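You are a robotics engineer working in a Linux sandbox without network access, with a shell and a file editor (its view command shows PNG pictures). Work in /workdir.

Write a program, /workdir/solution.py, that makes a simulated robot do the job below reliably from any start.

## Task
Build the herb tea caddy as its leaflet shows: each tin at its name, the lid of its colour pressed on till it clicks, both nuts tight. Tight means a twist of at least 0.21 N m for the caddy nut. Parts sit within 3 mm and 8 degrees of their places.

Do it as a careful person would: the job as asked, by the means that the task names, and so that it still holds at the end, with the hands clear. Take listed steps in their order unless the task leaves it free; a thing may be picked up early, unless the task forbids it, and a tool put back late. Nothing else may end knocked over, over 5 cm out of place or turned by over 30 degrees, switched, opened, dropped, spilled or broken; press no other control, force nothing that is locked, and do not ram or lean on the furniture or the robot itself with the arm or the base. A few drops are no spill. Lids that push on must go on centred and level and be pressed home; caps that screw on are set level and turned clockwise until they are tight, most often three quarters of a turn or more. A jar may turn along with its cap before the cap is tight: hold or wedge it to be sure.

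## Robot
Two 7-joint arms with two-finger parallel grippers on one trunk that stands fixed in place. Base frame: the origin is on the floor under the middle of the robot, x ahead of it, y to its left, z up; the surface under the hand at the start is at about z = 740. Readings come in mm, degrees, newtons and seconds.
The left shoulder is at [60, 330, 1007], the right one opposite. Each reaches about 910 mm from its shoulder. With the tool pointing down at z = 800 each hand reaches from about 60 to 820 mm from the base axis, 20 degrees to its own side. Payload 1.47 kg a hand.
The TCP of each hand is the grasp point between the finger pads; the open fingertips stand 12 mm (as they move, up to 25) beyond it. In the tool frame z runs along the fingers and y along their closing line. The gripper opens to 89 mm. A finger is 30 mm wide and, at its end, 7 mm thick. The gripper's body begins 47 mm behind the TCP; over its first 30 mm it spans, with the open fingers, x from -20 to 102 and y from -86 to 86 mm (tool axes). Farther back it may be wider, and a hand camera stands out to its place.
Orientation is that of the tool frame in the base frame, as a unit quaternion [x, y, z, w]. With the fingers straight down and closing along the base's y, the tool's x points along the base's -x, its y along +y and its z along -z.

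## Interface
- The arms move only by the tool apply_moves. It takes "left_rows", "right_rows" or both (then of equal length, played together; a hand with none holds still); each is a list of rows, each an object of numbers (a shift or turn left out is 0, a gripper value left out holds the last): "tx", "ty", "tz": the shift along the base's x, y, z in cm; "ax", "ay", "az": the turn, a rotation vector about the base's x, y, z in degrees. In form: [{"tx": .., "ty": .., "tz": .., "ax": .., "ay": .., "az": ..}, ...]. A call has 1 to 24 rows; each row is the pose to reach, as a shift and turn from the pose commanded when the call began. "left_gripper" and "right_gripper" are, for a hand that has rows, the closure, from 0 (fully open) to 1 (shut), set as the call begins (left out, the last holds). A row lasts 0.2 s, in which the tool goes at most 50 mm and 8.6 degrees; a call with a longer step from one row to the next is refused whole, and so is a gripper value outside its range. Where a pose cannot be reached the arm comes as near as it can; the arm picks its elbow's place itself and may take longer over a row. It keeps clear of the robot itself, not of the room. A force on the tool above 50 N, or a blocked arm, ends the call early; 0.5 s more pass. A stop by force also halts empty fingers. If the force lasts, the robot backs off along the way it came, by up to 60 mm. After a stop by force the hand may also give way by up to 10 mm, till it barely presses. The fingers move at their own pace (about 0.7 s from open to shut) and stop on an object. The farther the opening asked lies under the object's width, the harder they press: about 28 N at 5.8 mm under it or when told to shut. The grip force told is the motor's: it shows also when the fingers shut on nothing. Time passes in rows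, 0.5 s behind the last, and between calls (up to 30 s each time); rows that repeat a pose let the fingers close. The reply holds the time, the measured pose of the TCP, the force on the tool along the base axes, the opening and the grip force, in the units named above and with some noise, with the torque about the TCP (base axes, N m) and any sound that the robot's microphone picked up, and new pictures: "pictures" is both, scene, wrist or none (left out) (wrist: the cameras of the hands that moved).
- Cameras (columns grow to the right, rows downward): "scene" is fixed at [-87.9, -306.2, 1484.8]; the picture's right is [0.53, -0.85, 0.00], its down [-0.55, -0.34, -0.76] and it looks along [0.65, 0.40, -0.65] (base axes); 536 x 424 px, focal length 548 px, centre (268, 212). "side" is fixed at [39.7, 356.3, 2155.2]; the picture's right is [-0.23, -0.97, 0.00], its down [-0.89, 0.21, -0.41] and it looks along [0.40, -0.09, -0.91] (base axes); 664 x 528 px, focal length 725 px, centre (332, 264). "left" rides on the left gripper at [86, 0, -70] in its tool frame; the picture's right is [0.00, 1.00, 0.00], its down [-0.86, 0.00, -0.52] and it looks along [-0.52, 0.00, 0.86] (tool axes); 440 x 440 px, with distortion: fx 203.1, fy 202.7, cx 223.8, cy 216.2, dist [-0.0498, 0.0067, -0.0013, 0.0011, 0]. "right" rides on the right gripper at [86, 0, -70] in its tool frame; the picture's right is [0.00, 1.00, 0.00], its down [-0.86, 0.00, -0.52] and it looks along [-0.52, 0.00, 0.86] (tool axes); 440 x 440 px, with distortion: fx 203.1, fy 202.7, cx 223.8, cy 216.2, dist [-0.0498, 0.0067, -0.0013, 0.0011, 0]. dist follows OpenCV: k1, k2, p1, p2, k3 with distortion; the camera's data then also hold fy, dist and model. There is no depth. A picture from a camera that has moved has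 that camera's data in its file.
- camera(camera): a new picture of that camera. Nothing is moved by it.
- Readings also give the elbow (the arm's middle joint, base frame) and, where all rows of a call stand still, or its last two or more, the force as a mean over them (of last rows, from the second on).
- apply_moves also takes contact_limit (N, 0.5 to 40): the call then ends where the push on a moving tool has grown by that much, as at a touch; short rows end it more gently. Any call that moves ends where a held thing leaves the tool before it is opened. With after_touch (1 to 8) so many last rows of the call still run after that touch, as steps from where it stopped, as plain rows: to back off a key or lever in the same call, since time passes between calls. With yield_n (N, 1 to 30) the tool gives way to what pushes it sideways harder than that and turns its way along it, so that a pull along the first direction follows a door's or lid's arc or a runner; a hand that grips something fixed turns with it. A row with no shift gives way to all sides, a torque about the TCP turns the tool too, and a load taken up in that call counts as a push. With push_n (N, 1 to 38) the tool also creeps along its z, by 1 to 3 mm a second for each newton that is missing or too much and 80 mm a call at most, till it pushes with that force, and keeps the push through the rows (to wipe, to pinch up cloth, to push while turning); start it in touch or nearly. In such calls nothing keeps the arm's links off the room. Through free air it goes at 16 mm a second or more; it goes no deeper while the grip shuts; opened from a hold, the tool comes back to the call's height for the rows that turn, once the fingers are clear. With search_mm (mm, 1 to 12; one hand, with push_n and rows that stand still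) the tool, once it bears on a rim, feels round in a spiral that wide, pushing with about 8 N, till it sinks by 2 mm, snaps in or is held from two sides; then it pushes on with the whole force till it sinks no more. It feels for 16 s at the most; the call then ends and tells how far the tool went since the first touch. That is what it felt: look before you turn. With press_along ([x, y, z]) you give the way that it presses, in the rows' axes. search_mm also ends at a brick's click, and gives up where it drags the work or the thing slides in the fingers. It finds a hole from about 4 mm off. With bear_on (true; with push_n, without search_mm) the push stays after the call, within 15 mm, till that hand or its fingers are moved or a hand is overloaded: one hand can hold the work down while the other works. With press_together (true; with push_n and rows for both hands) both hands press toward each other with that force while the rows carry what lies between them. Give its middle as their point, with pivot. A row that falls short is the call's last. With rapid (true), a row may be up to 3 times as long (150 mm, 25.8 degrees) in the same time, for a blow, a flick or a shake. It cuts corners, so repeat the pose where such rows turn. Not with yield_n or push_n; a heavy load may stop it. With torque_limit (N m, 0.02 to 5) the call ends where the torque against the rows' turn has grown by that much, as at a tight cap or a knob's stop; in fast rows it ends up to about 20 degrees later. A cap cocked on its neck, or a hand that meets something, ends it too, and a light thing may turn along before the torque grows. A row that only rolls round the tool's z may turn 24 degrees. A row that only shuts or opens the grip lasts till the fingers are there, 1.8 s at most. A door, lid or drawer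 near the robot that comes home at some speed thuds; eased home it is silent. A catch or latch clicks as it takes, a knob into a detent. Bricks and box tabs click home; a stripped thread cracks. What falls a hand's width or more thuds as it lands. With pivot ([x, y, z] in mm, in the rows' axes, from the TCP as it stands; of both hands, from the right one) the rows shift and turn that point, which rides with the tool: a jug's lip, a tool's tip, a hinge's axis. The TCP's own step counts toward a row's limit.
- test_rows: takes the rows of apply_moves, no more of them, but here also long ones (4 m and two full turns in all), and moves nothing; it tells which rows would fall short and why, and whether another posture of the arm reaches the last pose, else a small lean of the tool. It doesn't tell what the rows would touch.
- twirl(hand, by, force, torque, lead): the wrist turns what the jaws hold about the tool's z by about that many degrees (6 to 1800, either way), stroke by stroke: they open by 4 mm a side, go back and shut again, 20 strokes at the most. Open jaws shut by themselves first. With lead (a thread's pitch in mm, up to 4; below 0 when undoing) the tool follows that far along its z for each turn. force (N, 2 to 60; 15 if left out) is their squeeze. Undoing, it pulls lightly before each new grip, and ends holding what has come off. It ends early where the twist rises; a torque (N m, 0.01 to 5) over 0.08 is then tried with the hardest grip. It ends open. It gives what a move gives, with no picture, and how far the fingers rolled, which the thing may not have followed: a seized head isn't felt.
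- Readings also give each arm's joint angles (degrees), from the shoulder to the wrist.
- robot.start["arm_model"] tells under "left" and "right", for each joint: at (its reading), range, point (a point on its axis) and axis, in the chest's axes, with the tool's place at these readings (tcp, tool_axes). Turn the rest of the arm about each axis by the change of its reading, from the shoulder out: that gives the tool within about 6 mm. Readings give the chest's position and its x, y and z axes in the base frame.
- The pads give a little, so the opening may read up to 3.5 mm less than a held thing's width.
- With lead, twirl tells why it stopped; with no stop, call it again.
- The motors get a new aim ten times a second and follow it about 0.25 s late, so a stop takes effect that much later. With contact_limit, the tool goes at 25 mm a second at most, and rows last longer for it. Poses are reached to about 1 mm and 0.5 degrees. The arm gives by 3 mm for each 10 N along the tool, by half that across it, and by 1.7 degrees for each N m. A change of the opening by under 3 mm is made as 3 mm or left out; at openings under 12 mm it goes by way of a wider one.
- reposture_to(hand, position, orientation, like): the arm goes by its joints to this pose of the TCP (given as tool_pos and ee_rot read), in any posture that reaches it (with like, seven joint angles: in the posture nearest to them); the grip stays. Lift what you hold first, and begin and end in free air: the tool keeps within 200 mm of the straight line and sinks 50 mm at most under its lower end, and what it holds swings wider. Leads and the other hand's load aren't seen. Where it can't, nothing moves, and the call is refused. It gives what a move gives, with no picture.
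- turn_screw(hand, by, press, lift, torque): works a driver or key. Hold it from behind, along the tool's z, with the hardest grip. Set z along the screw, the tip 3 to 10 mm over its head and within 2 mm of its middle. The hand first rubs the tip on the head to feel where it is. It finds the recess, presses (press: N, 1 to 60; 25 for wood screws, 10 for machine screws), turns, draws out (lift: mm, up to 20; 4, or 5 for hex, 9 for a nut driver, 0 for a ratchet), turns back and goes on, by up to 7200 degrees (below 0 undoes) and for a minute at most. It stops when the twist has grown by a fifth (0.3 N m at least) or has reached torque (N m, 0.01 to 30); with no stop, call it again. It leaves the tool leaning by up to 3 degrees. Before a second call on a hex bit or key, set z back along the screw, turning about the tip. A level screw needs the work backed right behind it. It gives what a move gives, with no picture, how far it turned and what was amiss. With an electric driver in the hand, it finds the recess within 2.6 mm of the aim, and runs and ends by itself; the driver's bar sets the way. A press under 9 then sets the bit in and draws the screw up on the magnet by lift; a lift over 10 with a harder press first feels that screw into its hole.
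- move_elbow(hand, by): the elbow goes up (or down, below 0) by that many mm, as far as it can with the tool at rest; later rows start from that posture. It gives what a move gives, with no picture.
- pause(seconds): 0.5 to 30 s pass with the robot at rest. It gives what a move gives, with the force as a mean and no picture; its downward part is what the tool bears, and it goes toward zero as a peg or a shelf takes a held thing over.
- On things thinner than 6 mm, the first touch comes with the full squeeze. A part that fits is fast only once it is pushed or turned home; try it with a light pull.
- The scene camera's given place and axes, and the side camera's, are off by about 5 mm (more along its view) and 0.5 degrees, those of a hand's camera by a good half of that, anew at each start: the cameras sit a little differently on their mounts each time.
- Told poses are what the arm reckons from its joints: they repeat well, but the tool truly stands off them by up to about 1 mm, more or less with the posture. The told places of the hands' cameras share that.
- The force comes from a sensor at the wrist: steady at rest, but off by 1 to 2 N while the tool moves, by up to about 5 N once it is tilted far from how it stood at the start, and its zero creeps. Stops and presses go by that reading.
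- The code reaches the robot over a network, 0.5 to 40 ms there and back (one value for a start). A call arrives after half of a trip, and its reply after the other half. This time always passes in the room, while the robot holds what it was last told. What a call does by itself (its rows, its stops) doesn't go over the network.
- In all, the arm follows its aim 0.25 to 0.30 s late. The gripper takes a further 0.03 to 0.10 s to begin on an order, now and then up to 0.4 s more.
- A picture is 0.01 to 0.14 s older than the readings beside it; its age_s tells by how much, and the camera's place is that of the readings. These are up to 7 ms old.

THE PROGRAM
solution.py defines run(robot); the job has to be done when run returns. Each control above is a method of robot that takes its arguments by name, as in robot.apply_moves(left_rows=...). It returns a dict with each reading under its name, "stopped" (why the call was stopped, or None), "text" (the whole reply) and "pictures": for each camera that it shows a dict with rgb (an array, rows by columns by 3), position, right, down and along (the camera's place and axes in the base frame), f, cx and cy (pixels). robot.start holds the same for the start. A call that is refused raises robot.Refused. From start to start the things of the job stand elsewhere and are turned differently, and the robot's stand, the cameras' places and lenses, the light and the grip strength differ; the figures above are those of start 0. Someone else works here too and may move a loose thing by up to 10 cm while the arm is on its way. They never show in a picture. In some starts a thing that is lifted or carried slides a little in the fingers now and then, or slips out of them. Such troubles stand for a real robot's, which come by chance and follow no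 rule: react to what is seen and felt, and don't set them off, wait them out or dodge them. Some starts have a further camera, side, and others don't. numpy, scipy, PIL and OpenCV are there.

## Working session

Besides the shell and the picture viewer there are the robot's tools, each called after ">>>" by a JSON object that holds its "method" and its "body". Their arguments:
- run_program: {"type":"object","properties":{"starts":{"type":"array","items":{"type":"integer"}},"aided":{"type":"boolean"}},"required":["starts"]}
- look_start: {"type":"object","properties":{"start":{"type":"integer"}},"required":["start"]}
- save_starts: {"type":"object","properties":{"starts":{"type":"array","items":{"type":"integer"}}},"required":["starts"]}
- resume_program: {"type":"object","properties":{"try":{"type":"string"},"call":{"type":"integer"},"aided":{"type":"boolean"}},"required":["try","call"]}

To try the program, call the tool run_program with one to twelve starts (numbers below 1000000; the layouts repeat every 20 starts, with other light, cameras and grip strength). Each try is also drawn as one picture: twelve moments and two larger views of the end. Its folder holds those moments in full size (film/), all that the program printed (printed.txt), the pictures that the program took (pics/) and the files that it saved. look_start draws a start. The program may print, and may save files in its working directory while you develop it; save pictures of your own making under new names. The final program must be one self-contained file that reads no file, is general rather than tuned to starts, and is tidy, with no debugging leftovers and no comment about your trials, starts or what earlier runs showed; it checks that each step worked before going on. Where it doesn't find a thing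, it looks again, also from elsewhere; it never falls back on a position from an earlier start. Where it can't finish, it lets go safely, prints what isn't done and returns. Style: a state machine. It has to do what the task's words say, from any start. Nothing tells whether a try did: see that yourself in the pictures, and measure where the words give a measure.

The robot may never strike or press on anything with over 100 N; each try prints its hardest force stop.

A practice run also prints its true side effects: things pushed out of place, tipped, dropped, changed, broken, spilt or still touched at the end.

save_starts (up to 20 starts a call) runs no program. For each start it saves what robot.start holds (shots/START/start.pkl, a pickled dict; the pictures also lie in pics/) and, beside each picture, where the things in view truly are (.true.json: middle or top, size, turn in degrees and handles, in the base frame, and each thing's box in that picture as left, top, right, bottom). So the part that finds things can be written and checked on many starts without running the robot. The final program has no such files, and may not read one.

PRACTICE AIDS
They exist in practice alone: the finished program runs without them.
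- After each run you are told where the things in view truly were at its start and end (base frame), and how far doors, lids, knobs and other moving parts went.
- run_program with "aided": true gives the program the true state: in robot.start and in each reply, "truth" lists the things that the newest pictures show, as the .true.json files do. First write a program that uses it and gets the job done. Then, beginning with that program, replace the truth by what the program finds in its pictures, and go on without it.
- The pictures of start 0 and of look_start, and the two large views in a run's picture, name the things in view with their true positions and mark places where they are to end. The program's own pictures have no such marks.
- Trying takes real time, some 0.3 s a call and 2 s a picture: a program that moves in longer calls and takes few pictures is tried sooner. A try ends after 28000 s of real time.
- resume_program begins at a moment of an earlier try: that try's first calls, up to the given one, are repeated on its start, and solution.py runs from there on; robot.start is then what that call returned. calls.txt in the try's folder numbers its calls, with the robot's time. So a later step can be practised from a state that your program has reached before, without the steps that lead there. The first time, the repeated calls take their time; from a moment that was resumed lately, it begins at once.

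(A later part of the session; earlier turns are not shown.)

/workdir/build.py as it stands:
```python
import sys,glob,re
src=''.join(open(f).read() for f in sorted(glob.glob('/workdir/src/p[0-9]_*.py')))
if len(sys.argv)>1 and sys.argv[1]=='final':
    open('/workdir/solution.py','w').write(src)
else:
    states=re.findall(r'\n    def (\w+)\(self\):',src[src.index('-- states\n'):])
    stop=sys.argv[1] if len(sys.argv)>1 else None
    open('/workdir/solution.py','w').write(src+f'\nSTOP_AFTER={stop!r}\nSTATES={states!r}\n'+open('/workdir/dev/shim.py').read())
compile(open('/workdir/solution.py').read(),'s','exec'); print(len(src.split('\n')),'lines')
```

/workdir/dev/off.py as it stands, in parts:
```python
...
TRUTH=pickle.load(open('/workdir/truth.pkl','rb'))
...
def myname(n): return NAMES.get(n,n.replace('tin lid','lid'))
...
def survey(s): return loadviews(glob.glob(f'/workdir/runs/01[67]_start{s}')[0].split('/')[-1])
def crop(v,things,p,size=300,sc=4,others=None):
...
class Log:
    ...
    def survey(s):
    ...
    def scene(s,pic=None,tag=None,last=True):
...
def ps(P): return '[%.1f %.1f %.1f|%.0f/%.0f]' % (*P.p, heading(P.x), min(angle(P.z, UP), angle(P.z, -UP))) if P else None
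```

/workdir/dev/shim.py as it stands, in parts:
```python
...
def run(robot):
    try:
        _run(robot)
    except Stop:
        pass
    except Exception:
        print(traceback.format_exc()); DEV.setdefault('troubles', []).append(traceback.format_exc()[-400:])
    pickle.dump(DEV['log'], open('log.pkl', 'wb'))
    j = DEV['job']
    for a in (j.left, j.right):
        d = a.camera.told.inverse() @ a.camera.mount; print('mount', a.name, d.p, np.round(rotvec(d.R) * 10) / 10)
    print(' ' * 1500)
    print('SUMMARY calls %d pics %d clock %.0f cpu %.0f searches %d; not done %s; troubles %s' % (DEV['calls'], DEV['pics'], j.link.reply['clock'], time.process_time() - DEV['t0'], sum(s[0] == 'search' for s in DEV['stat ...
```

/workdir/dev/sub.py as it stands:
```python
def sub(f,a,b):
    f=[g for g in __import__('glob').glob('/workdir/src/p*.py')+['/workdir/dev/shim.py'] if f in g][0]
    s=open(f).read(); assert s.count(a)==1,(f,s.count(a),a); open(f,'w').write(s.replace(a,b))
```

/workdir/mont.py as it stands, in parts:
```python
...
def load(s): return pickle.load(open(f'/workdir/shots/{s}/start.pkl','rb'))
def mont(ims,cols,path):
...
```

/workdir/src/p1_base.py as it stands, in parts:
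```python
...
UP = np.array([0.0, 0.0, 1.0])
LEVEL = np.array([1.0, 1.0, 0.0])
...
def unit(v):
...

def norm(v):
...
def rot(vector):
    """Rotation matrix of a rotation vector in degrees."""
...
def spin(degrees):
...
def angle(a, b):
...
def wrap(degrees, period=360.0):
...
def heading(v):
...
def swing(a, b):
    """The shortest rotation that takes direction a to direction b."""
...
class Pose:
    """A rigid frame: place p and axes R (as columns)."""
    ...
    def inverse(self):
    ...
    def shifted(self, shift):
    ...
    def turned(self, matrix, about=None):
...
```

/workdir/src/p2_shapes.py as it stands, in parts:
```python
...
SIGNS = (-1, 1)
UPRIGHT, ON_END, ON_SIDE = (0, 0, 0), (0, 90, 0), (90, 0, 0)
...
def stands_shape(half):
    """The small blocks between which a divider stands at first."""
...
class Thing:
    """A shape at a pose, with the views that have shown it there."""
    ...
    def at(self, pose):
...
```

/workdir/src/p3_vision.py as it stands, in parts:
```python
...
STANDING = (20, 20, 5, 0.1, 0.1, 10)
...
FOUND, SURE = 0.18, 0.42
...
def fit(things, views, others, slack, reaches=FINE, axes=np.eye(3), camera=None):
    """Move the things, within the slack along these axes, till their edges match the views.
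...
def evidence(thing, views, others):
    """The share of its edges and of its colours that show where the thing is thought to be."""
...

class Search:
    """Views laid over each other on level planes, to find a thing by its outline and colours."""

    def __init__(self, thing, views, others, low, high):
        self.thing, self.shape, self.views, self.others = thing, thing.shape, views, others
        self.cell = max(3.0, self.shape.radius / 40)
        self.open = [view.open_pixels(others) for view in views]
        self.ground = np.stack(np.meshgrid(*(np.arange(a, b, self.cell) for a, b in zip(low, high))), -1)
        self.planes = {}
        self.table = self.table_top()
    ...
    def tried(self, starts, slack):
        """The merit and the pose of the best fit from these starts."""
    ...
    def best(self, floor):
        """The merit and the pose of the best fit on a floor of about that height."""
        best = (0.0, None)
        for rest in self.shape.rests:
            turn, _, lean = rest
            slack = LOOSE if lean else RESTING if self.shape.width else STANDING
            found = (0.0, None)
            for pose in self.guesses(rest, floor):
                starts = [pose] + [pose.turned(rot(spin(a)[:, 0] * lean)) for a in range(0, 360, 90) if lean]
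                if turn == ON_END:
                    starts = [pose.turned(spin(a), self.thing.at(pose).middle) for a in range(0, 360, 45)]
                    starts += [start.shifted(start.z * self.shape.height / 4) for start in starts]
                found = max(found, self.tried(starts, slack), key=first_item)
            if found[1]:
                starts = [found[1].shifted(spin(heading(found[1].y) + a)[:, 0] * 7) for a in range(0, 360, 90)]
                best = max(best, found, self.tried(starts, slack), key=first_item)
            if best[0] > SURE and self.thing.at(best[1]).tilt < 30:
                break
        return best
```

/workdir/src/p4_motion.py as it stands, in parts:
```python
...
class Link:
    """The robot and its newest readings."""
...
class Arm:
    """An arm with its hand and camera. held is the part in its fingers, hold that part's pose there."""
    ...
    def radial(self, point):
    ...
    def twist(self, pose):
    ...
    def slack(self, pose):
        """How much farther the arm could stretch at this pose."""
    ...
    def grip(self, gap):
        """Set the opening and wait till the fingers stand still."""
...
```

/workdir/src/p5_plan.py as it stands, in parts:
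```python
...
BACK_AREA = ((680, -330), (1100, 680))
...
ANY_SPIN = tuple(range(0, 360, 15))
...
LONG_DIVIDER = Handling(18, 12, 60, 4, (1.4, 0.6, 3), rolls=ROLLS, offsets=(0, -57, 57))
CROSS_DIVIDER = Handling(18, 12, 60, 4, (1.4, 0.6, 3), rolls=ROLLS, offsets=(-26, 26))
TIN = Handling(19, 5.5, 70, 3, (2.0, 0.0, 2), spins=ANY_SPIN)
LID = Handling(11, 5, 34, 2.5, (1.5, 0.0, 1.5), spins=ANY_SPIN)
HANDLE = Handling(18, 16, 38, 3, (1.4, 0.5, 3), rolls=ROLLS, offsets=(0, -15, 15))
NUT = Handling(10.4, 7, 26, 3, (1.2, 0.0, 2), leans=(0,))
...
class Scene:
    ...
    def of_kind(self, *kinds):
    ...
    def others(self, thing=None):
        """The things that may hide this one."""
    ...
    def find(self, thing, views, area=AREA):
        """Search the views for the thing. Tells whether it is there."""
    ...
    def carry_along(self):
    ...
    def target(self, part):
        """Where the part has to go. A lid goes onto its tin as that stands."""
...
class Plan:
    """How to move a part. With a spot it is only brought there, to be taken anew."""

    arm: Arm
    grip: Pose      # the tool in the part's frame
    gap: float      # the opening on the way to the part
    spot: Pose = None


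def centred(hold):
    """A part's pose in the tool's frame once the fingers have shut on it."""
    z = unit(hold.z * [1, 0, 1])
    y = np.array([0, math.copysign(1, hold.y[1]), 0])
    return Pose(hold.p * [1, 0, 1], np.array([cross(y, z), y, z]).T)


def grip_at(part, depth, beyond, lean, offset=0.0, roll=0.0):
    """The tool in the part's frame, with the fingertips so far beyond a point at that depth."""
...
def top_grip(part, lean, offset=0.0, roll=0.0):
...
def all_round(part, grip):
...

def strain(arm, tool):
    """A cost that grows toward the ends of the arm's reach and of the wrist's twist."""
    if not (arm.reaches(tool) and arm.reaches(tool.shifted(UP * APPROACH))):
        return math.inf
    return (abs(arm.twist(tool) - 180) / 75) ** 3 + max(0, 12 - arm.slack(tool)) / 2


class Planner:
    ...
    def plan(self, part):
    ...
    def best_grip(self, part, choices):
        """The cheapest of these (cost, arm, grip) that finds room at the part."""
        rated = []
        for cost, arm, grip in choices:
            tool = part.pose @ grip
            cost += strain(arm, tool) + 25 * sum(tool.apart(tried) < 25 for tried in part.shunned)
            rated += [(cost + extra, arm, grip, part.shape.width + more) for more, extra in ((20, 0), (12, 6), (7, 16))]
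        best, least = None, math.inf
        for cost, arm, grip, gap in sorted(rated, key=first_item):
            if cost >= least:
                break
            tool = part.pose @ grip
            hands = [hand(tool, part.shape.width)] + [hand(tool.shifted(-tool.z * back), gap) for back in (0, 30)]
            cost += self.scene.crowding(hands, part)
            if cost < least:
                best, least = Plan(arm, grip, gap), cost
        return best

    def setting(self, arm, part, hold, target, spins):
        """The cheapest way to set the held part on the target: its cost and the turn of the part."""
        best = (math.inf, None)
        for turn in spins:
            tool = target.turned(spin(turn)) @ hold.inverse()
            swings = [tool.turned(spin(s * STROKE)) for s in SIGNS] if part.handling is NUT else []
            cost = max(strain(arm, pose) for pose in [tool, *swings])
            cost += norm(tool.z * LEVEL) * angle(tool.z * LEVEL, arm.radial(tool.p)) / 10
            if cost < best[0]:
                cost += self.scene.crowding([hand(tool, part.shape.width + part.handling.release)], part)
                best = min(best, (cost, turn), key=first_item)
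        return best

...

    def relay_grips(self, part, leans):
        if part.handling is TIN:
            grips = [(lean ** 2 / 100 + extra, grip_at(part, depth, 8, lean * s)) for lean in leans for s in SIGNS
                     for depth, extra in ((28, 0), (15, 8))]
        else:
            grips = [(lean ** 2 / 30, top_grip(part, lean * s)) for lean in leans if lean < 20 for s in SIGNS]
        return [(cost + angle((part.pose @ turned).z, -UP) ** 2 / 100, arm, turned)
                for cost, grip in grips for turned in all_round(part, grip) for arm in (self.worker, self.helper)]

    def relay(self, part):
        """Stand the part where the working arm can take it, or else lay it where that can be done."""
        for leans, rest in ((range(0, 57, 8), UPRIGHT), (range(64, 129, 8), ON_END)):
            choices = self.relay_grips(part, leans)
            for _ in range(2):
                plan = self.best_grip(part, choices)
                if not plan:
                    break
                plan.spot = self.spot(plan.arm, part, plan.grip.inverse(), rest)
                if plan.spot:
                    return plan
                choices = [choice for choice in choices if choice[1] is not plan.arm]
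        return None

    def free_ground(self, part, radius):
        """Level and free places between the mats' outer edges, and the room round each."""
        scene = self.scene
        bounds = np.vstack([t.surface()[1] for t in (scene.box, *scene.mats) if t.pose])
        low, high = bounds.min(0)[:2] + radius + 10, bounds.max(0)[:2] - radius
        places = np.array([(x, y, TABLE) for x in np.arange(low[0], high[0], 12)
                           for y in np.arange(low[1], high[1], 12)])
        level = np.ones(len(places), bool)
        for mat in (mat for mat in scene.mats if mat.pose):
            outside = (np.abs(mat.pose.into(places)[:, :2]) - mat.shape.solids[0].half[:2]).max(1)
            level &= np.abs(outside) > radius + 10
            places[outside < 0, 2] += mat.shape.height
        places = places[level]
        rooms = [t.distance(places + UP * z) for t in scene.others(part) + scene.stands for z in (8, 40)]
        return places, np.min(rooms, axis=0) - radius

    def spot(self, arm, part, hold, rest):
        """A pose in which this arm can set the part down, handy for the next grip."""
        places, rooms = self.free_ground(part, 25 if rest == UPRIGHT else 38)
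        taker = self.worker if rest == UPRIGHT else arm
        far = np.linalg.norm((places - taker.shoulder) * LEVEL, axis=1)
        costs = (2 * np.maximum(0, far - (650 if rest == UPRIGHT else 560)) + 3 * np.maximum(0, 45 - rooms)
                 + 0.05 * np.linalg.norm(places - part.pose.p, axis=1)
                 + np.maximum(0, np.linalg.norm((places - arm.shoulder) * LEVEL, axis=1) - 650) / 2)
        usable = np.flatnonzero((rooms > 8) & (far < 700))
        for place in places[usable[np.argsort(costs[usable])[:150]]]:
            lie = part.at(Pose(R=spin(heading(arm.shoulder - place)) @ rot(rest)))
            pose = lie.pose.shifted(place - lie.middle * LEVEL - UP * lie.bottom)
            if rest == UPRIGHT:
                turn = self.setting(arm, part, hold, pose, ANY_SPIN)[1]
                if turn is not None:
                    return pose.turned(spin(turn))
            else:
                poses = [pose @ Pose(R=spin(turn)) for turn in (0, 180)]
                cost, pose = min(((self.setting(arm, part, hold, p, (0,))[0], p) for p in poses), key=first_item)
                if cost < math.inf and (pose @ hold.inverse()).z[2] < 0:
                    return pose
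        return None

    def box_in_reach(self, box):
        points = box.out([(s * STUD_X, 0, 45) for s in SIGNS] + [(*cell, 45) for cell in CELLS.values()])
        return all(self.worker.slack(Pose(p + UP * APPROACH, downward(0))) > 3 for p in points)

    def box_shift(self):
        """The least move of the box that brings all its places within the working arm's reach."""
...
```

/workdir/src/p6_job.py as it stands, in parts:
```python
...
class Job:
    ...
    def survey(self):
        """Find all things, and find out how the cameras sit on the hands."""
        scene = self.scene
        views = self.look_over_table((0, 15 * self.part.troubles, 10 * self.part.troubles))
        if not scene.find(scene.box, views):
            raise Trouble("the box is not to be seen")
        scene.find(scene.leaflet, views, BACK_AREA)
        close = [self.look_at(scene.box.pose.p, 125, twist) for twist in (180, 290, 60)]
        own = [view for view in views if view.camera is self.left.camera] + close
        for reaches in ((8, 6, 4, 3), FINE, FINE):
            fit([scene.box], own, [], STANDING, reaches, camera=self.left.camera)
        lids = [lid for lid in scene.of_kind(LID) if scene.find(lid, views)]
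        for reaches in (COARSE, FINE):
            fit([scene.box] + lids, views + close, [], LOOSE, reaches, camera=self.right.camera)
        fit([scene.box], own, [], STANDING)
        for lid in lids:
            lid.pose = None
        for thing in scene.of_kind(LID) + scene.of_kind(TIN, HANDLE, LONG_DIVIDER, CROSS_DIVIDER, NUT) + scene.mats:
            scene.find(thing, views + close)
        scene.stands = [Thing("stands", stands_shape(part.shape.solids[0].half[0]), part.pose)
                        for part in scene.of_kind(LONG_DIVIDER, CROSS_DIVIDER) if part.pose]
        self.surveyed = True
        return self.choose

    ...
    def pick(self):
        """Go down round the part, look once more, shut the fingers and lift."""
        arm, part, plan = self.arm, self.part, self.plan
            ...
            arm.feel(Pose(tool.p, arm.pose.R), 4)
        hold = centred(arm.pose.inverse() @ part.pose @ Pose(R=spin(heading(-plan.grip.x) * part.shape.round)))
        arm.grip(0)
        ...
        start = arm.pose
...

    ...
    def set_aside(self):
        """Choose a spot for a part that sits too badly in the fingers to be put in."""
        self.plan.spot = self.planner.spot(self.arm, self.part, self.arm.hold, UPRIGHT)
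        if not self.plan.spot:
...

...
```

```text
truly, at the start (base frame, mm): herb caddy box middle [557.0, 171.0, 774.0], turned -20.0 degrees; long divider middle [540.0, 460.0, 767.0], turned -90.0 degrees; cross divider middle [620.0, 532.0, 767.0], turned -90.0 degrees; cross divider middle [620.0, 388.0, 767.0], turned -90.0 degrees; chamomile tin middle [705.0, -232.0, 779.0], turned -90.0 degrees; mint tin middle [794.0, -174.0, 763.0], turned -99.0 degrees; horchata tin middle [691.0, -47.0, 779.0], turned 18.0 degrees; aniseed tin middle [611.0, -262.0, 779.0], turned 170.0 degrees; guayusa tin middle [617.0, -187.0, 779.0], turned -173.0 degrees; verbena tin middle [623.0, -68.0, 779.0], turned -90.0 degrees; caddy handle middle [703.0, 546.0, 786.0], turned 92.0 degrees; yellow tin lid middle [445.0, -288.0, 753.0], turned -1.0 degrees; green tin lid middle [465.0, -150.0, 756.0], turned -90.0 degrees; pink tin lid middle [465.0, -68.0, 756.0], turned -90.0 degrees; blue tin lid middle [543.0, -232.0, 756.0], turned -90.0 degrees; purple tin lid middle [543.0, -150.0, 756.0], turned -90.0 degrees
truly, at the end (base frame, mm): herb caddy box middle [557.0, 171.0, 774.0], turned -20.0 degrees; long divider middle [540.0, 460.0, 767.0], turned -90.0 degrees; cross divider middle [620.0, 532.0, 767.0], turned -90.0 degrees; cross divider middle [620.0, 388.0, 767.0], turned -90.0 degrees; chamomile tin middle [705.0, -232.0, 779.0], turned -90.0 degrees; mint tin middle [794.0, -174.0, 763.0], turned -99.0 degrees; horchata tin middle [691.0, -47.0, 779.0], turned 18.0 degrees; aniseed tin middle [611.0, -262.0, 779.0], turned 170.0 degrees; guayusa tin middle [617.0, -187.0, 779.0], turned -173.0 degrees; verbena tin middle [623.0, -68.0, 779.0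], turned -90.0 degrees; caddy handle middle [703.0, 546.0, 786.0], turned 92.0 degrees; yellow tin lid middle [445.0, -288.0, 753.0], turned -1.0 degrees; green tin lid middle [465.0, -150.0, 756.0], turned -90.0 degrees; pink tin lid middle [465.0, -68.0, 756.0], turned -90.0 degrees; blue tin lid middle [543.0, -232.0, 756.0], turned -90.0 degrees; purple tin lid middle [543.0, -150.0, 756.0], turned -90.0 degrees
 [621.0 387.8 785.9|90.2/0.2] 2s
    find pink tin e0.81 c0.87 [692.2 -47.1 810.9|-0.1/0.3] 3s
    find green tin e0.76 c0.91 [825.5 -179.8 763.8|-10.5/89.1] 6s
    find yellow tin e0.74 c0.68 [706.5 -232.5 810.8|0.1/0.1] 3s
    find orange tin e0.74 c0.69 [623.8 -68.5 810.0|0.0/0.9] 4s
    find purple tin e0.71 c0.81 [618.1 -187.4 810.5|0.0/0.1] 3s
    find blue tin e0.69 c0.82 [612.5 -262.5 810.1|-0.3/0.4] 2s
    find handle e0.87 c0.64 [703.8 546.7 827.1|91.5/2.0] 2s
    find first nut e0.84 c0.79 [495.1 419.9 762.5|0.0/0.5] 2s
    find second nut e0.88 c0.69 [467.9 365.0 762.7|0.0/0.2] 1s
    find mat e0.85 c0.52 [585.6 459.2 749.0|0.1/0.1] 3s
    find mat e0.70 c0.53 [585.5 -147.9 751.8|0.0/0.7] 3s
  CHOOSE: long divider  (call 34, pic 14, clock 61, cpu 78)
mount left [2.8 1.8 1.6] [ 0.1 -0.  -0.1]
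mount right [2.6 1.6 4.4] [ 0.2 -0.1 -0.1]
                                                                                                                                                                                                                                                                                                                                                                                                                                                                                                                                                                                                                                                                                                                                                                                                                                                                                                                                                                                                                                                                                                                                                                                                                                                                                                                                                                                                                                                                                                                                                            
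SUMMARY calls 34 pics 14 clock 61 cpu 78 searches 0; not done ['long divider', 'first cross divider', 'second cross divider']; troubles None

start 29: the program ran to its end; ended at 60 s after 34 calls; force stops 0; side effects: none; picture: runs/019_start29/film.png
truly, at the start (base frame, mm): herb caddy box middle [624.0, 82.0, 774.0], turned -23.0 degrees; long divider middle [590.0, 410.0, 767.0], turned -90.0 degrees; cross divider middle [670.0, 482.0, 767.0], turned -90.0 degrees; cross divider middle [670.0, 338.0, 767.0], turned -90.0 degrees; chamomile tin middle [758.0, -288.0, 779.0], turned -88.0 degrees; mint tin middle [785.0, -213.0, 779.0], turned -2.0 degrees; horchata tin middle [752.0, -124.0, 779.0], turned -88.0 degrees; aniseed tin middle [676.0, -291.0, 779.0], turned -88.0 degrees; guayusa tin middle [673.0, -209.0, 779.0], turned -88.0 degrees; verbena tin middle [669.0, -100.0, 779.0], turned -116.0 degrees; caddy handle middle [768.0, 356.0, 786.0], turned -97.0 degrees; yellow tin lid middle [542.0, -277.0, 756.0], turned 3.0 degrees; green tin lid middle [515.0, -215.0, 756.0], turned -88.0 degrees; pink tin lid middle [512.0, -133.0, 756.0], turned -88.0 degrees; blue tin lid middle [645.0, -394.0, 747.0], turned -70.0 degrees; purple tin lid middle [593.0, -212.0, 756.0], turned -88.0 degrees
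truly, at the end (base frame, mm): herb caddy box middle [624.0, 82.0, 774.0], turned -23.0 degrees; long divider middle [590.0, 410.0, 767.0], turned -90.0 degrees; cross divider middle [670.0, 482.0, 767.0], turned -90.0 degrees; cross divider middle [670.0, 338.0, 767.0], turned -90.0 degrees; chamomile tin middle [758.0, -288.0, 779.0], turned -88.0 degrees; mint tin middle [785.0, -213.0, 779.0], turned -2.0 degrees; horchata tin middle [752.0, -124.0, 779.0], turned -88.0 degrees; aniseed tin middle [676.0, -291.0, 779.0], turned -88.0 degrees; guayusa tin middle [673.0, -209.0, 779.0], turned -88.0 degrees; verbena tin middle [669.0, -100.0, 779.0], turned -116.0 degrees; caddy handle middle [768.0, 356.0, 786.0], turned -97.0 degrees; yellow tin lid middle [542.0, -277.0, 756.0], turned 3.0 degrees; green tin lid middle [515.0, -215.0, 756.0], turned -88.0 degrees; pink tin lid middle [512.0, -133.0, 756.0], turned -88.0 degrees; blue tin lid middle [645.0, -394.0, 747.0], turned -70.0 degrees; purple tin lid middle [593.0, -212.0, 756.0], turned -88.0 degrees
.6 482.3 786.7|90.1/0.8] 2s
    find pink tin e0.78 c0.89 [753.2 -123.5 812.2|-0.0/0.2] 4s
    find green tin e0.74 c0.86 [786.8 -212.6 810.6|-0.1/0.7] 2s
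    find yellow tin e0.74 c0.74 [760.0 -287.7 811.5|0.1/1.0] 4s
    find orange tin e0.77 c0.67 [669.8 -99.9 810.5|0.0/0.3] 4s
    find purple tin e0.80 c0.79 [673.7 -208.4 810.6|1.1/0.1] 2s
    find blue tin e0.67 c0.85 [677.3 -291.7 809.0|0.2/0.6] 2s
    find handle e0.92 c0.55 [767.4 354.7 828.3|83.4/2.3] 2s
    find first nut e0.87 c0.83 [485.7 428.7 763.7|0.0/0.3] 1s
    find second nut e0.84 c0.85 [529.9 310.9 763.7|-0.0/0.2] 1s
    find mat e0.82 c0.74 [635.3 410.6 749.7|0.5/0.3] 3s
    find mat e0.69 c0.64 [635.4 -208.3 751.2|2.0/0.6] 3s
  CHOOSE: long divider  (call 34, pic 14, clock 60, cpu 76)
mount left [ 0.8  3.  -2. ] [ 0.3 -0.  -0.1]
mount right [-0.1 -3.6 -0.3] [-0.1  0.  -0.5]
                                                                                                                                                                                                                                                                                                                                                                                                                                                                                                                                                                                                                                                                                                                                                                                                                                                                                                                                                                                                                                                                                                                                                                                                                                                                                                                                                                                                                                                                                                                                                            
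SUMMARY calls 34 pics 14 clock 60 cpu 76 searches 0; not done ['long divider', 'first cross divider', 'second cross divider']; troubles None

start 30: the program ran to its end; ended at 61 s after 34 calls; force stops 0; side effects: none; picture: runs/019_start30/film.png
truly, at the start (base frame, mm): herb caddy box middle [630.0, 233.0, 774.0], turned -27.0 degrees; long divider middle [596.0, 572.0, 767.0], turned -89.0 degrees; cross divider middle [675.0, 645.0, 767.0], turned -89.0 degrees; cross divider middle [677.0, 501.0, 767.0], turned -89.0 degrees; chamomile tin middle [776.0, -143.0, 779.0], turned -13.0 degrees; mint tin middle [736.0, -57.0, 779.0], turned 173.0 degrees; horchata tin middle [755.0, 32.0, 779.0], turned -90.0 degrees; aniseed tin middle [673.0, -132.0, 779.0], turned -90.0 degrees; guayusa tin middle [659.0, -43.0, 779.0], turned 167.0 degrees; verbena tin middle [687.0, 44.0, 779.0], turned 116.0 degrees; caddy handle middle [770.0, 646.0, 786.0], turned 114.0 degrees; yellow tin lid middle [499.0, -165.0, 756.0], turned 156.0 degrees; green tin lid middle [515.0, -50.0, 756.0], turned -90.0 degrees; pink tin lid middle [515.0, 32.0, 756.0], turned -90.0 degrees; blue tin lid middle [570.0, -211.0, 747.0], turned 178.0 degrees; purple tin lid middle [593.0, -50.0, 756.0], turned -90.0 degrees
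truly, at the end (base frame, mm): herb caddy box middle [630.0, 233.0, 774.0], turned -27.0 degrees; long divider middle [596.0, 572.0, 767.0], turned -89.0 degrees; cross divider middle [675.0, 645.0, 767.0], turned -89.0 degrees; cross divider middle [677.0, 501.0, 767.0], turned -89.0 degrees; chamomile tin middle [776.0, -143.0, 779.0], turned -13.0 degrees; mint tin middle [736.0, -57.0, 779.0], turned 173.0 degrees; horchata tin middle [755.0, 32.0, 779.0], turned -90.0 degrees; aniseed tin middle [673.0, -132.0, 779.0], turned -90.0 degrees; guayusa tin middle [659.0, -43.0, 779.0], turned 167.0 degrees; verbena tin middle [687.0, 44.0, 779.0], turned 116.0 degrees; caddy handle middle [770.0, 646.0, 786.0], turned 114.0 degrees; yellow tin lid middle [499.0, -165.0, 756.0], turned 156.0 degrees; green tin lid middle [515.0, -50.0, 756.0], turned -90.0 degrees; pink tin lid middle [515.0, 32.0, 756.0], turned -90.0 degrees; blue tin lid middle [570.0, -211.0, 747.0], turned 178.0 degrees; purple tin lid middle [593.0, -50.0, 756.0], turned -90.0 degrees
 [678.2 502.2 786.2|90.8/0.7] 2s
    find pink tin e0.80 c0.81 [755.8 33.7 811.1|0.1/0.7] 3s
    find green tin e0.72 c0.77 [737.4 -55.5 810.2|-0.1/0.1] 3s
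    find yellow tin e0.71 c0.73 [778.1 -141.1 811.3|0.1/1.0] 3s
    find orange tin e0.75 c0.71 [688.1 45.5 810.7|-0.4/0.4] 4s
    find purple tin e0.82 c0.76 [660.3 -41.7 810.0|16.4/0.1] 3s
    find blue tin e0.72 c0.81 [674.2 -130.8 810.0|0.1/0.2] 3s
    find handle e0.91 c0.56 [770.5 649.3 827.2|113.5/2.3] 1s
    find first nut e0.82 c0.83 [536.0 511.4 763.0|0.1/0.5] 1s
    find second nut e0.87 c0.72 [530.4 566.3 762.9|0.1/0.6] 1s
    find mat e0.87 c0.59 [641.3 573.2 749.6|0.8/0.2] 2s
    find mat e0.72 c0.59 [635.7 -47.0 751.0|0.1/0.7] 3s
  CHOOSE: long divider  (call 34, pic 14, clock 61, cpu 81)
mount left [ 2.2 -1.9 -5.3] [-0.1  0.1  0.1]
mount right [-1.1  1.7  3.2] [ 0.2 -0.1 -0.2]
                                                                                                                                                                                                                                                                                                                                                                                                                                                                                                                                                                                                                                                                                                                                                                                                                                                                                                                                                                                                                                                                                                                                                                                                                                                                                                                                                                                                                                                                                                                                                            
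SUMMARY calls 34 pics 14 clock 61 cpu 81 searches 0; not done ['long divider', 'first cross divider', 'second cross divider']; troubles None
```

```bash
cd /workdir && sed -i "s/print(' ' \* 1500)/print(' ' * 2600)/" dev/shim.py && grep -h "find leaflet" runs/019*/printed.txt; cat > dev/t2.py <<'EOF'
exec(open('/workdir/dev/off.py').read())
L=Log('019_start22'); V=L.survey(); sc=L.scene(tag='survey')
T=[t for t in sc.others()]
ims=[]
for n in ('yellow tin','orange tin'):
    t=[t for t in T if t.name==n][0]
    for v in V[:5]+[V[10]]: ims.append(crop(v,[t],t.middle,220,3.5,others=T))
mont(ims,6,'/tmp/a.png')
EOF
export OMP_NUM_THREADS=1 OPENBLAS_NUM_THREADS=1; python dev/t2.py
```

```text
    find leaflet e0.65 c0.62 [775.9 244.4 746.8|1.3/0.1] 1s
    find leaflet e0.70 c0.65 [850.4 155.8 743.8|-3.1/0.2] 1s
    find leaflet e0.74 c0.63 [813.3 207.1 739.6|-2.5/0.0] 1s
    find leaflet e0.63 c0.59 [818.3 212.4 740.2|9.4/0.1] 1s
    find leaflet e0.75 c0.66 [795.1 252.6 741.4|3.1/0.1] 1s
    find leaflet e0.81 c0.61 [813.9 194.5 738.9|0.3/0.2] 1s
    find leaflet e0.85 c0.69 [859.8 287.8 740.2|2.1/0.1] 1s
    find leaflet e0.86 c0.59 [793.8 171.9 747.7|-1.5/0.1] 1s
    find leaflet e0.95 c0.63 [847.2 51.3 744.6|4.2/0.0] 1s
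    find leaflet e0.82 c0.60 [842.0 224.3 740.3|-0.0/0.0] 1s
```

View /tmp/a.png

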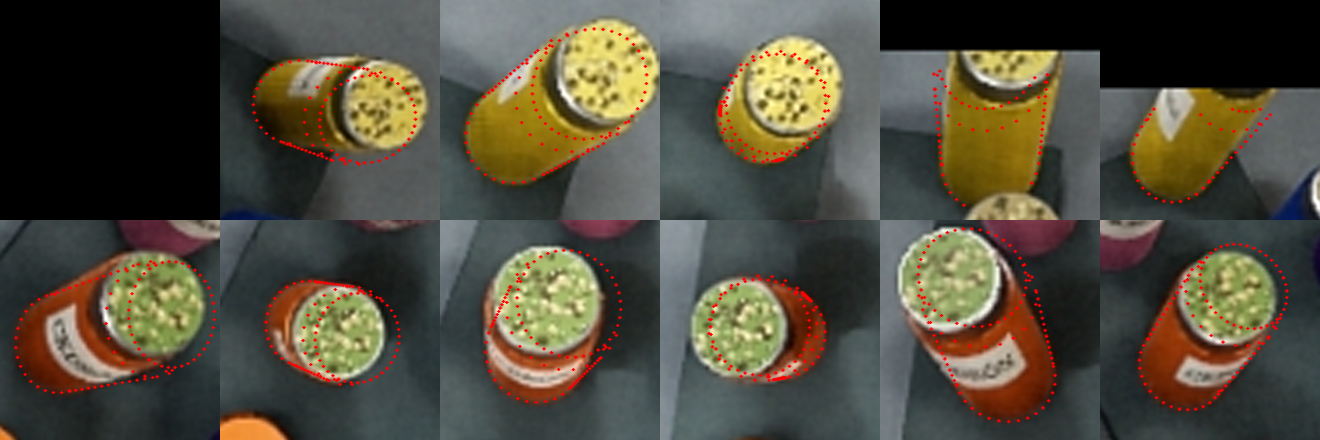

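```bash
cd /workdir && cat > /tmp/e.py <<'EOF'
exec(open('/workdir/dev/sub.py').read())
sub('p3','''            if found[1]:
                starts = [found[1].shifted(spin(heading(found[1].y) + a)[:, 0] * 7) for a in range(0, 360, 90)]
                best = max(best, found, self.tried(starts, slack), key=first_item)
            if best[0] > SURE''','''            while found[1]:
                best = max(best, found, key=first_item)
                again = self.tried(poses_near(self.thing.at(found[1])), slack)
                found = again if again[0] > found[0] + 0.02 else (0.0, None)
            if best[0] > SURE''')
sub('p3','''class Search:
''','''def poses_near(thing):
    """Other poses from which a fit may come out better."""
    pose = thing.pose
    ways = [spin(heading(pose.y) + a)[:, 0] for a in range(0, 360, 90)]
    poses = [pose.shifted(way * 7) for way in ways]
    if thing.shape.round and thing.tilt < 45:
        foot = pose.out(-UP * thing.shape.height)
        poses += [pose.turned(swing(pose.z, UP), about) for about in (foot, pose.p)]
        poses += [pose.turned(rot(way * 10), foot) for way in ways]
    return poses


class Search:
''')
sub('p5','''def centred(hold):
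    """A part's pose in the tool's frame once the fingers have shut on it."""
    z = unit(hold.z * [1, 0, 1])
    y = np.array([0, math.copysign(1, hold.y[1]), 0])
''','''def centred(part, hold):
    """The part's pose in the tool's frame once the fingers have shut on it."""
    z = unit(hold.z * [1, 0, 1])
    y = np.array([0, 1 if part.shape.round or hold.y[1] > 0 else -1, 0])
''')
sub('p5','self.spot(plan.arm, part, plan.grip.inverse(), rest)','self.spot(plan.arm, part, centred(part, plan.grip.inverse()), rest)')
sub('p6','hold = centred(arm.pose.inverse() @ part.pose @ Pose(R=spin(heading(-plan.grip.x) * part.shape.round)))','hold = centred(part, arm.pose.inverse() @ part.pose)')
sub('p5','''            lie = part.at(Pose(R=spin(heading(arm.shoulder - place)) @ rot(rest)))
            pose = lie.pose.shifted(place - lie.middle * LEVEL - UP * lie.bottom)
            if rest == UPRIGHT:
                turn = self.setting(arm, part, hold, pose, ANY_SPIN)[1]
                if turn is not None:
                    return pose.turned(spin(turn))
            else:
                poses = [pose @ Pose(R=spin(turn)) for turn in (0, 180)]
                cost, pose = min(((self.setting(arm, part, hold, p, (0,))[0], p) for p in poses), key=first_item)
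                if cost < math.inf and (pose @ hold.inverse()).z[2] < 0:
                    return pose
        return None
''','''            lie = part.at(Pose(R=spin(heading(arm.shoulder - place)) @ rot(rest)))
            if (lie.pose @ hold.inverse()).z[2] > 0:
                lie.pose = lie.pose @ Pose(R=spin(180))
            pose = lie.pose.shifted(place - lie.middle * LEVEL - UP * lie.bottom)
            turn = self.setting(arm, part, hold, pose, ANY_SPIN if rest == UPRIGHT else range(-75, 76, 15))[1]
            if turn is not None:
                return turned_on_spot(part, pose, turn)
        return None
''')
sub('p5','''            tool = target.turned(spin(turn)) @ hold.inverse()
''','''            tool = turned_on_spot(part, target, turn) @ hold.inverse()
''')
sub('p5','''def strain(arm, tool):''','''def turned_on_spot(part, pose, turn):
    return pose.turned(spin(turn), part.at(pose).middle)


def strain(arm, tool):''')
EOF
python /tmp/e.py; cat > dev/t3.py <<'EOF'
import os
exec(open('/workdir/dev/off.py').read())
class FakeRobot:
    Refused=KeyError
    def __init__(s,n): s.start=pickle.load(open(f'/workdir/shots/{n}/start.pkl','rb'))
for run in sys.argv[1:]:
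    LG=Log(run); s=LG.start%20
    link=Link(FakeRobot(s)); L,R=Arm(link,'left'),Arm(link,'right'); t0=time.time(); V=LG.survey()
    sc=LG.scene(tag='survey',last=False); pl=Planner(sc,L,R)
    if os.environ.get('FIND'):
        ALL=sc.of_kind(LID) + sc.of_kind(TIN, HANDLE, LONG_DIVIDER, CROSS_DIVIDER, NUT) + sc.mats
        for t in ALL: t.pose=None
        for t in ALL: sc.find(t,V)
    out=[]
    for t in [sc.box,sc.leaflet]+sc.parts+sc.mats:
        n=t.name.replace('first ','').replace('second ','')
        T=[q for q in TRUTH[s] if myname(q['name'])==n]
        if not t.pose: out.append('MISSING '+n); continue
        e,cc=evidence(t,V,sc.others(t))
        if T:
            q=min(T,key=lambda q:norm(q['centre']-t.middle)); d=norm(q['centre']-t.middle-(UP*10 if n=='box' else 0))
            if d>4 or abs(t.tilt-q['tilt'])>4 or e*cc<.4: out.append('%s d%.0f t%.0f m%.2f'%(n,d,t.tilt-q['tilt'],e*cc))
        elif e*cc<.35: out.append('%s m%.2f'%(n,e*cc))
    print(LG.start,'%.0fs'%(time.time()-t0),out)
    sc.stands = [Thing("stands", stands_shape(part.shape.solids[0].half[0]), part.pose) for part in sc.of_kind(LONG_DIVIDER, CROSS_DIVIDER) if part.pose]
    if not pl.box_in_reach(sc.box.pose):
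        g=pl.box_shift(); print('  shift',g.p-sc.box.pose.p,heading(g.x)-heading(sc.box.pose.x)); sc.box.pose=g
    for part in sc.parts:
        if not part.pose: continue
        for it in range(4):
            t0=time.time()
            try: p=pl.plan(part)
            except Trouble as e: print('  !!',e); break
            tool=part.pose@p.grip
            if len(sys.argv)==2 or part.tilt>40 or it>1 or p.gap<part.shape.width+19:
                end=p.spot and p.spot@centred(part,p.grip.inverse()).inverse()
                print('  %s %s %s tool %s tw%.0f slack%.0f pitch%.0f gap%.0f spot %s %s %.1fs' % (part.name, ps(part.pose),p.arm.name, ps(tool), p.arm.twist(tool), p.arm.slack(tool), angle(p.grip.z, -UP), p.gap, ps(p.spot), end and 'tw%.0f lean dir %.0f'%(p.arm.twist(end),wrap(heading(end.z)-heading(p.arm.radial(end.p)))), time.time() - t0))
            if not p.spot: break
            part.pose=p.spot
        part.seat=part.place; sc.carry_along()
EOF
export OMP_NUM_THREADS=1 OPENBLAS_NUM_THREADS=1; (FIND=1 python dev/t3.py 019_start22 018 > /tmp/o1 2>&1 &) ; python dev/t3.py 019_start2{1,3,4,5,6,7,8,9} 019_start30; sleep 45; cat /tmp/o1
```

```text
21 2s ['leaflet m0.16', 'mat m0.34']
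23 2s ['leaflet m0.33']
24 2s ['leaflet m0.17']
25 2s []
  yellow tin [815.7 -173.8 765.5|6/89] right tool [786.0 -177.2 780.0|7/7] tw175 slack8 pitch96 gap66 spot [438.2 100.8 763.0|-93/90] tw285 lean dir 105 0.2s
  yellow tin [438.2 100.8 763.0|-93/90] left tool [456.8 90.4 776.7|-29/26] tw182 slack354 pitch64 gap66 spot [438.7 101.7 763.0|149/90] tw180 lean dir 0 11.6s
  yellow tin [438.7 101.7 763.0|149/90] left tool [457.0 90.7 776.7|-31/26] tw180 slack354 pitch64 gap66 spot [438.7 101.7 763.0|149/90] tw180 lean dir 0 12.1s
  yellow tin [438.7 101.7 763.0|149/90] left tool [457.0 90.7 776.7|-31/26] tw180 slack354 pitch64 gap66 spot [438.7 101.7 763.0|149/90] tw180 lean dir 0 12.1s
26 2s ['leaflet m0.29']
  blue tin [668.0 -300.4 763.0|-88/89] right tool [667.6 -282.4 774.1|91/41] tw267 slack96 pitch48 gap66 spot [509.5 73.3 800.0|-3/0] tw314 lean dir -46 0.1s
27 2s ['leaflet m0.22']
28 2s ['leaflet m0.22']
  green tin [825.5 -179.8 763.8|-10/89] right tool [795.4 -179.0 777.9|-11/16] tw159 slack16 pitch96 gap66 spot [447.5 52.4 763.0|-97/90] tw285 lean dir 105 0.2s
  green tin [447.5 52.4 763.0|-97/90] left tool [465.3 40.6 776.7|-33/26] tw182 slack320 pitch64 gap66 spot [448.1 53.3 763.0|145/90] tw180 lean dir 0 10.9s
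  green tin [448.1 53.3 763.0|145/90] left tool [465.5 40.9 776.7|-35/26] tw180 slack320 pitch64 gap66 spot [448.1 53.3 763.0|145/90] tw180 lean dir 0 11.1s
  green tin [448.1 53.3 763.0|145/90] left tool [465.5 40.9 776.7|-35/26] tw180 slack320 pitch64 gap66 spot [448.1 53.3 763.0|145/90] tw180 lean dir 0 11.2s
29 2s ['leaflet m0.26']
  shift [-41.2  18.1   0. ] 0.0
30 2s ['leaflet m0.10']
22 64s ['yellow lid d2 t-5 m0.87']
  shift [-9.4  3.5  0. ] 7.999999999999995
0 56s ['MISSING leaflet', 'yellow tin d4 t0 m0.50']
```

```bash
cd /workdir && cat > /tmp/e.py <<'EOF'
exec(open('/workdir/dev/sub.py').read())
s=open('/workdir/src/p5_plan.py').read()
a=s.index('    def relay_grips(self'); b=s.index('    def free_ground(self')
s=s[:a]+'''    def relay_choices(self, part, leans):
        """For each arm and each way to hold the part, the grips all round it with their costs."""
        if part.handling is TIN:
            grips = [(lean ** 2 / 100 + extra, grip_at(part, depth, 8, lean * s)) for lean in leans for s in SIGNS
                     for depth, extra in ((28, 0), (15, 8))]
        else:
            grips = [(lean ** 2 / 30, top_grip(part, lean * s)) for lean in leans if lean < 20 for s in SIGNS]
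        return [[(cost + angle((part.pose @ turned).z, -UP) ** 2 / 100, arm, turned)
                 for turned in all_round(part, grip)]
                for cost, grip in grips for arm in (self.worker, self.helper)]

    def relay(self, part):
        """Stand the part where the working arm can take it, or else lay it where that can be done."""
        for leans, rest in ((range(0, 57, 8), UPRIGHT), (range(64, 129, 8), ON_END)):
            plans = [self.best_grip(part, choices) for choices in self.relay_choices(part, leans)]
            best, least = None, math.inf
            for plan in sorted(filter(None, plans), key=lambda plan: plan.cost)[:10]:
                if plan.cost + 5 < least:
                    cost, plan.spot = self.spot(plan.arm, part, centred(part, plan.grip.inverse()), rest)
                    if plan.cost + cost < least:
                        best, least = plan, plan.cost + cost
            if best:
                return best
        return None

'''+s[b:]
a=s.index('    def spot(self'); b=s.index('    def box_in_reach(self')
s=s[:a]+'''    def spot(self, arm, part, hold, rest):
        """The cost and the pose of the best spot for this arm to set the part down on."""
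        places, rooms = self.free_ground(part, 25 if rest == UPRIGHT else 38)
        taker = self.worker if rest == UPRIGHT else arm
        far, near = (np.linalg.norm((places - a.shoulder) * LEVEL, axis=1) for a in (taker, arm))
        costs = (np.maximum(0, far - (650 if rest == UPRIGHT else 560)) + np.maximum(0, near - 650) / 4
                 + 1.5 * np.maximum(0, (45 if rest == UPRIGHT else 70) - rooms))
        costs[(rooms < 8) | (far > 700)] = math.inf
        best = (math.inf, None)
        for _ in range(12):
            k = np.argmin(costs + 0.02 * np.linalg.norm(places - part.pose.p, axis=1))
            if costs[k] + 3 >= best[0]:
                break
            lie = part.at(Pose(R=spin(heading(arm.shoulder - places[k])) @ rot(rest)))
            if (lie.pose @ hold.inverse()).z[2] > 0:
                lie.pose = lie.pose @ Pose(R=spin(180))
            pose = lie.pose.shifted(places[k] - lie.middle * LEVEL - UP * lie.bottom)
            cost, turn = self.setting(arm, part, hold, pose, ANY_SPIN if rest == UPRIGHT else range(-75, 76, 15))
            if costs[k] + cost < best[0]:
                best = (costs[k] + cost, turned_on_spot(part, pose, turn))
            costs[np.linalg.norm(places - places[k], axis=1) < 30] = math.inf
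        return best

'''+s[b:]
open('/workdir/src/p5_plan.py','w').write(s)
sub('p5','''    gap: float      # the opening on the way to the part
''','''    gap: float      # the opening on the way to the part
    cost: float
''')
sub('p5','''        best, least = None, math.inf
        for cost, arm, grip, gap in sorted(rated, key=first_item):''','''        best, least = None, math.inf
        for cost, arm, grip, gap in sorted(rated, key=first_item):''')
sub('p5','best, least = Plan(arm, grip, gap), cost','best, least = Plan(arm, grip, gap, cost), cost')
sub('p6','self.plan.spot = self.planner.spot(self.arm, self.part, self.arm.hold, UPRIGHT)','self.plan.spot = self.planner.spot(self.arm, self.part, self.arm.hold, UPRIGHT)[1]')
sub('p6','''        fit([scene.box], own, [], STANDING)
''','''        fit([scene.box], own, [], STANDING)
        scene.find(scene.leaflet, views, BACK_AREA)
''')
EOF
python /tmp/e.py; export OMP_NUM_THREADS=1 OPENBLAS_NUM_THREADS=1; sed -i "s/'tw%.0f lean dir %.0f'%(p.arm.twist(end),/'cost %.0f tw%.0f lean dir %.0f'%(p.cost,p.arm.twist(end),/" dev/t3.py; python dev/t3.py 019_start25; python dev/t3.py 019_start2{6,8}
```

```text
25 2s []
  long divider [532.9 510.3 785.9|90/0] left tool [533.0 510.2 792.7|90/0] tw249 slack211 pitch0 gap28 spot None None 0.0s
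  first cross divider [613.4 582.0 785.7|90/0] left tool [613.4 607.9 792.6|90/0] tw243 slack99 pitch0 gap28 spot None None 0.0s
  second cross divider [612.5 437.9 786.2|90/0] left tool [612.7 463.8 793.1|90/0] tw256 slack150 pitch0 gap28 spot None None 0.0s
  pink tin [705.1 -16.9 810.4|0/0] left tool [702.7 -15.5 816.5|-30/8] tw178 slack24 pitch8 gap66 spot None None 0.1s
  green tin [737.1 -102.1 810.5|-1/1] right tool [735.0 -101.9 797.5|-1/8] tw161 slack39 pitch8 gap66 spot [451.4 85.2 800.0|-133/0] cost 1 tw180 lean dir 0 1.2s
  green tin [451.4 85.2 800.0|-133/0] left tool [451.4 85.2 804.2|-28/0] tw184 slack256 pitch0 gap66 spot None None 0.1s
  yellow tin [815.7 -173.8 765.5|6/89] right tool [786.0 -177.2 780.0|7/7] tw175 slack8 pitch96 gap66 spot [438.2 100.8 763.0|-93/90] cost 95 tw285 lean dir 105 0.6s
  yellow tin [438.2 100.8 763.0|-93/90] right tool [455.2 91.3 775.6|151/34] tw284 slack159 pitch56 gap66 spot [451.4 85.2 800.0|-133/0] cost 46 tw180 lean dir 0 9.0s
  yellow tin [451.4 85.2 800.0|-133/0] left tool [451.4 85.2 804.2|-28/0] tw184 slack256 pitch0 gap66 spot None None 0.1s
  orange tin [637.9 -3.9 809.9|0/1] left tool [637.8 -3.9 814.1|-30/1] tw180 slack52 pitch0 gap66 spot None None 0.1s
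  purple tin [623.0 -99.2 810.1|-0/0] left tool [620.7 -97.9 816.3|-30/8] tw187 slack47 pitch8 gap66 spot None None 0.2s
  blue tin [623.1 -212.4 809.9|0/0] right tool [623.1 -212.4 797.1|15/0] tw183 slack144 pitch0 gap66 spot [451.4 85.2 800.0|-133/0] cost 0 tw180 lean dir -47 0.7s
  blue tin [451.4 85.2 800.0|-133/0] left tool [451.4 85.2 804.2|-28/0] tw184 slack256 pitch0 gap66 spot None None 0.2s
  pink lid [465.3 -17.1 764.3|2/2] left tool [465.7 -17.0 776.0|2/2] tw222 slack181 pitch0 gap69 spot None None 0.2s
  green lid [465.1 -99.2 763.9|-1/1] left tool [465.3 -99.4 775.6|-46/1] tw181 slack124 pitch0 gap69 spot None None 0.3s
  yellow lid [424.0 -242.9 760.3|1/10] left tool [423.3 -244.7 771.9|-119/10] tw119 slack16 pitch0 gap69 spot None None 0.2s
  orange lid [529.2 10.0 764.1|-0/1] left tool [529.4 10.2 775.8|-0/1] tw214 slack151 pitch0 gap69 spot None None 0.2s
  purple lid [543.1 -99.2 763.8|0/0] left tool [543.1 -99.3 775.6|-90/0] tw132 slack73 pitch0 gap69 spot None None 0.3s
  blue lid [553.1 -217.0 764.0|1/0] left tool [550.9 -215.8 777.6|-29/8] tw199 slack16 pitch8 gap69 spot None None 0.2s
  handle [698.0 509.3 831.3|90/0] left tool [698.0 509.2 838.3|90/0] tw254 slack52 pitch0 gap38 spot None None 0.0s
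  first nut [430.8 511.0 762.6|-0/0] left tool [430.8 511.0 777.0|30/0] tw184 slack307 pitch0 gap47 spot None None 0.0s
  second nut [482.6 470.7 762.6|-0/1] left tool [482.6 470.6 777.0|30/1] tw192 slack274 pitch0 gap47 spot None None 0.0s
26 2s ['leaflet m0.29']
  blue tin [668.0 -300.4 763.0|-88/89] right tool [667.6 -282.4 774.1|-89/41] tw87 slack96 pitch48 gap66 spot [509.5 73.3 800.0|-138/0] cost 42 tw180 lean dir 0 1.4s
28 2s ['leaflet m0.22']
  green tin [825.5 -179.8 763.8|-10/89] right tool [795.4 -179.0 777.9|-11/16] tw159 slack16 pitch96 gap66 spot [447.5 52.4 763.0|-97/90] cost 96 tw285 lean dir 105 1.8s
  green tin [447.5 52.4 763.0|-97/90] right tool [463.8 41.6 775.6|147/34] tw284 slack187 pitch56 gap66 spot [459.6 46.9 800.0|-137/0] cost 46 tw180 lean dir 0 12.6s
  green tin [459.6 46.9 800.0|-137/0] left tool [459.6 46.9 804.2|-32/0] tw184 slack228 pitch0 gap66 spot None None 0.1s
```

```bash
cd /workdir && python build.py
```

```text
1696 lines
```

>>> {"method": "run_program", "body": {"starts": [0]}}

```text
start 0: the program ran to its end; ended at 262 s after 136 calls; force stops 0; side effects: none; picture: runs/020_start0/film.png
truly, at the start (base frame, mm): herb caddy box middle [554.0, 237.0, 774.0], turned 18.0 degrees; long divider middle [547.0, 523.0, 767.0], turned -89.0 degrees; cross divider middle [626.0, 596.0, 767.0], turned -89.0 degrees; cross divider middle [628.0, 452.0, 767.0], turned -89.0 degrees; chamomile tin middle [705.0, -182.0, 779.0], turned -90.0 degrees; mint tin middle [769.0, -91.0, 774.0], turned 3.0 degrees; horchata tin middle [695.0, -31.0, 779.0], turned 87.0 degrees; aniseed tin middle [620.0, -254.0, 770.0], turned -97.0 degrees; guayusa tin middle [623.0, -100.0, 779.0], turned -90.0 degrees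; verbena tin middle [608.0, 13.0, 779.0], turned 14.0 degrees; caddy handle middle [751.0, 571.0, 786.0], turned -114.0 degrees; yellow tin lid middle [471.0, -243.0, 753.0], turned -107.0 degrees; green tin lid middle [465.0, -100.0, 756.0], turned -90.0 degrees; pink tin lid middle [465.0, -18.0, 756.0], turned -90.0 degrees; blue tin lid middle [543.0, -182.0, 756.0], turned -90.0 degrees; purple tin lid middle [543.0, -100.0, 756.0], turned -90.0 degrees
truly, at the end (base frame, mm): herb caddy box middle [552.0, 239.0, 774.0], turned 18.0 degrees; long divider middle [552.0, 239.0, 770.0], turned -162.0 degrees; cross divider middle [580.0, 248.0, 770.0], turned 108.0 degrees; cross divider middle [523.0, 230.0, 770.0], turned 108.0 degrees; chamomile tin middle [705.0, -182.0, 779.0], turned -90.0 degrees; mint tin middle [769.0, -91.0, 774.0], turned 3.0 degrees; horchata tin middle [598.0, 287.0, 782.0], turned 135.0 degrees; aniseed tin middle [620.0, -254.0, 770.0], turned -97.0 degrees; guayusa tin middle [623.0, -100.0, 779.0], turned -90.0 degrees; verbena tin middle [608.0, 13.0, 779.0], turned 14.0 degrees; caddy handle middle [751.0, 571.0, 786.0], turned -115.0 degrees; yellow tin lid middle [471.0, -243.0, 753.0], turned -106.0 degrees; green tin lid middle [465.0, -100.0, 756.0], turned -90.0 degrees; pink tin lid middle [465.0, -18.0, 756.0], turned -90.0 degrees; blue tin lid middle [543.0, -182.0, 756.0], turned -90.0 degrees; purple tin lid middle [543.0, -100.0, 756.0], turned -90.0 degrees
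                                                                                                                                                                                                                                                                                                                                                                                                                                                                                                                                                                                                                                                                                                                                                                                                                                                                                                                                                                                                                                                                                                                                                                                                                                                                                                                                                                                                                                                                                                                                                                                                                  
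SUMMARY calls 136 pics 30 clock 262 cpu 82 searches 0; not done ['green tin', 'yellow tin', 'orange tin']; troubles ['green tin/locate: apply_moves was refused: row 1 steps farther than a row can; nothing m', 'green tin/locate: apply_moves was refused: row 1 steps farther than a row can; nothing m', 'green tin/locate: apply_moves was refused: row 1 steps farther than a row can; nothing m', 'green tin/locate: apply_moves was refused: row 1 steps farther than a row can; nothing m', 'green tin/locate: apply_moves was refused: row 1 steps farther than a row can; nothing m', 'green tin/locate: apply_moves was refused: row 1 steps farther than a row can; nothing m', 'green tin/locate: apply_moves was refused: row 1 steps farther than a row can; nothing m', 'green tin/locate: apply_moves was refused: row 1 steps farther than a row can; nothing m', 'green tin/locate: apply_moves was refused: row 1 steps farther than a row can; nothing m']
```

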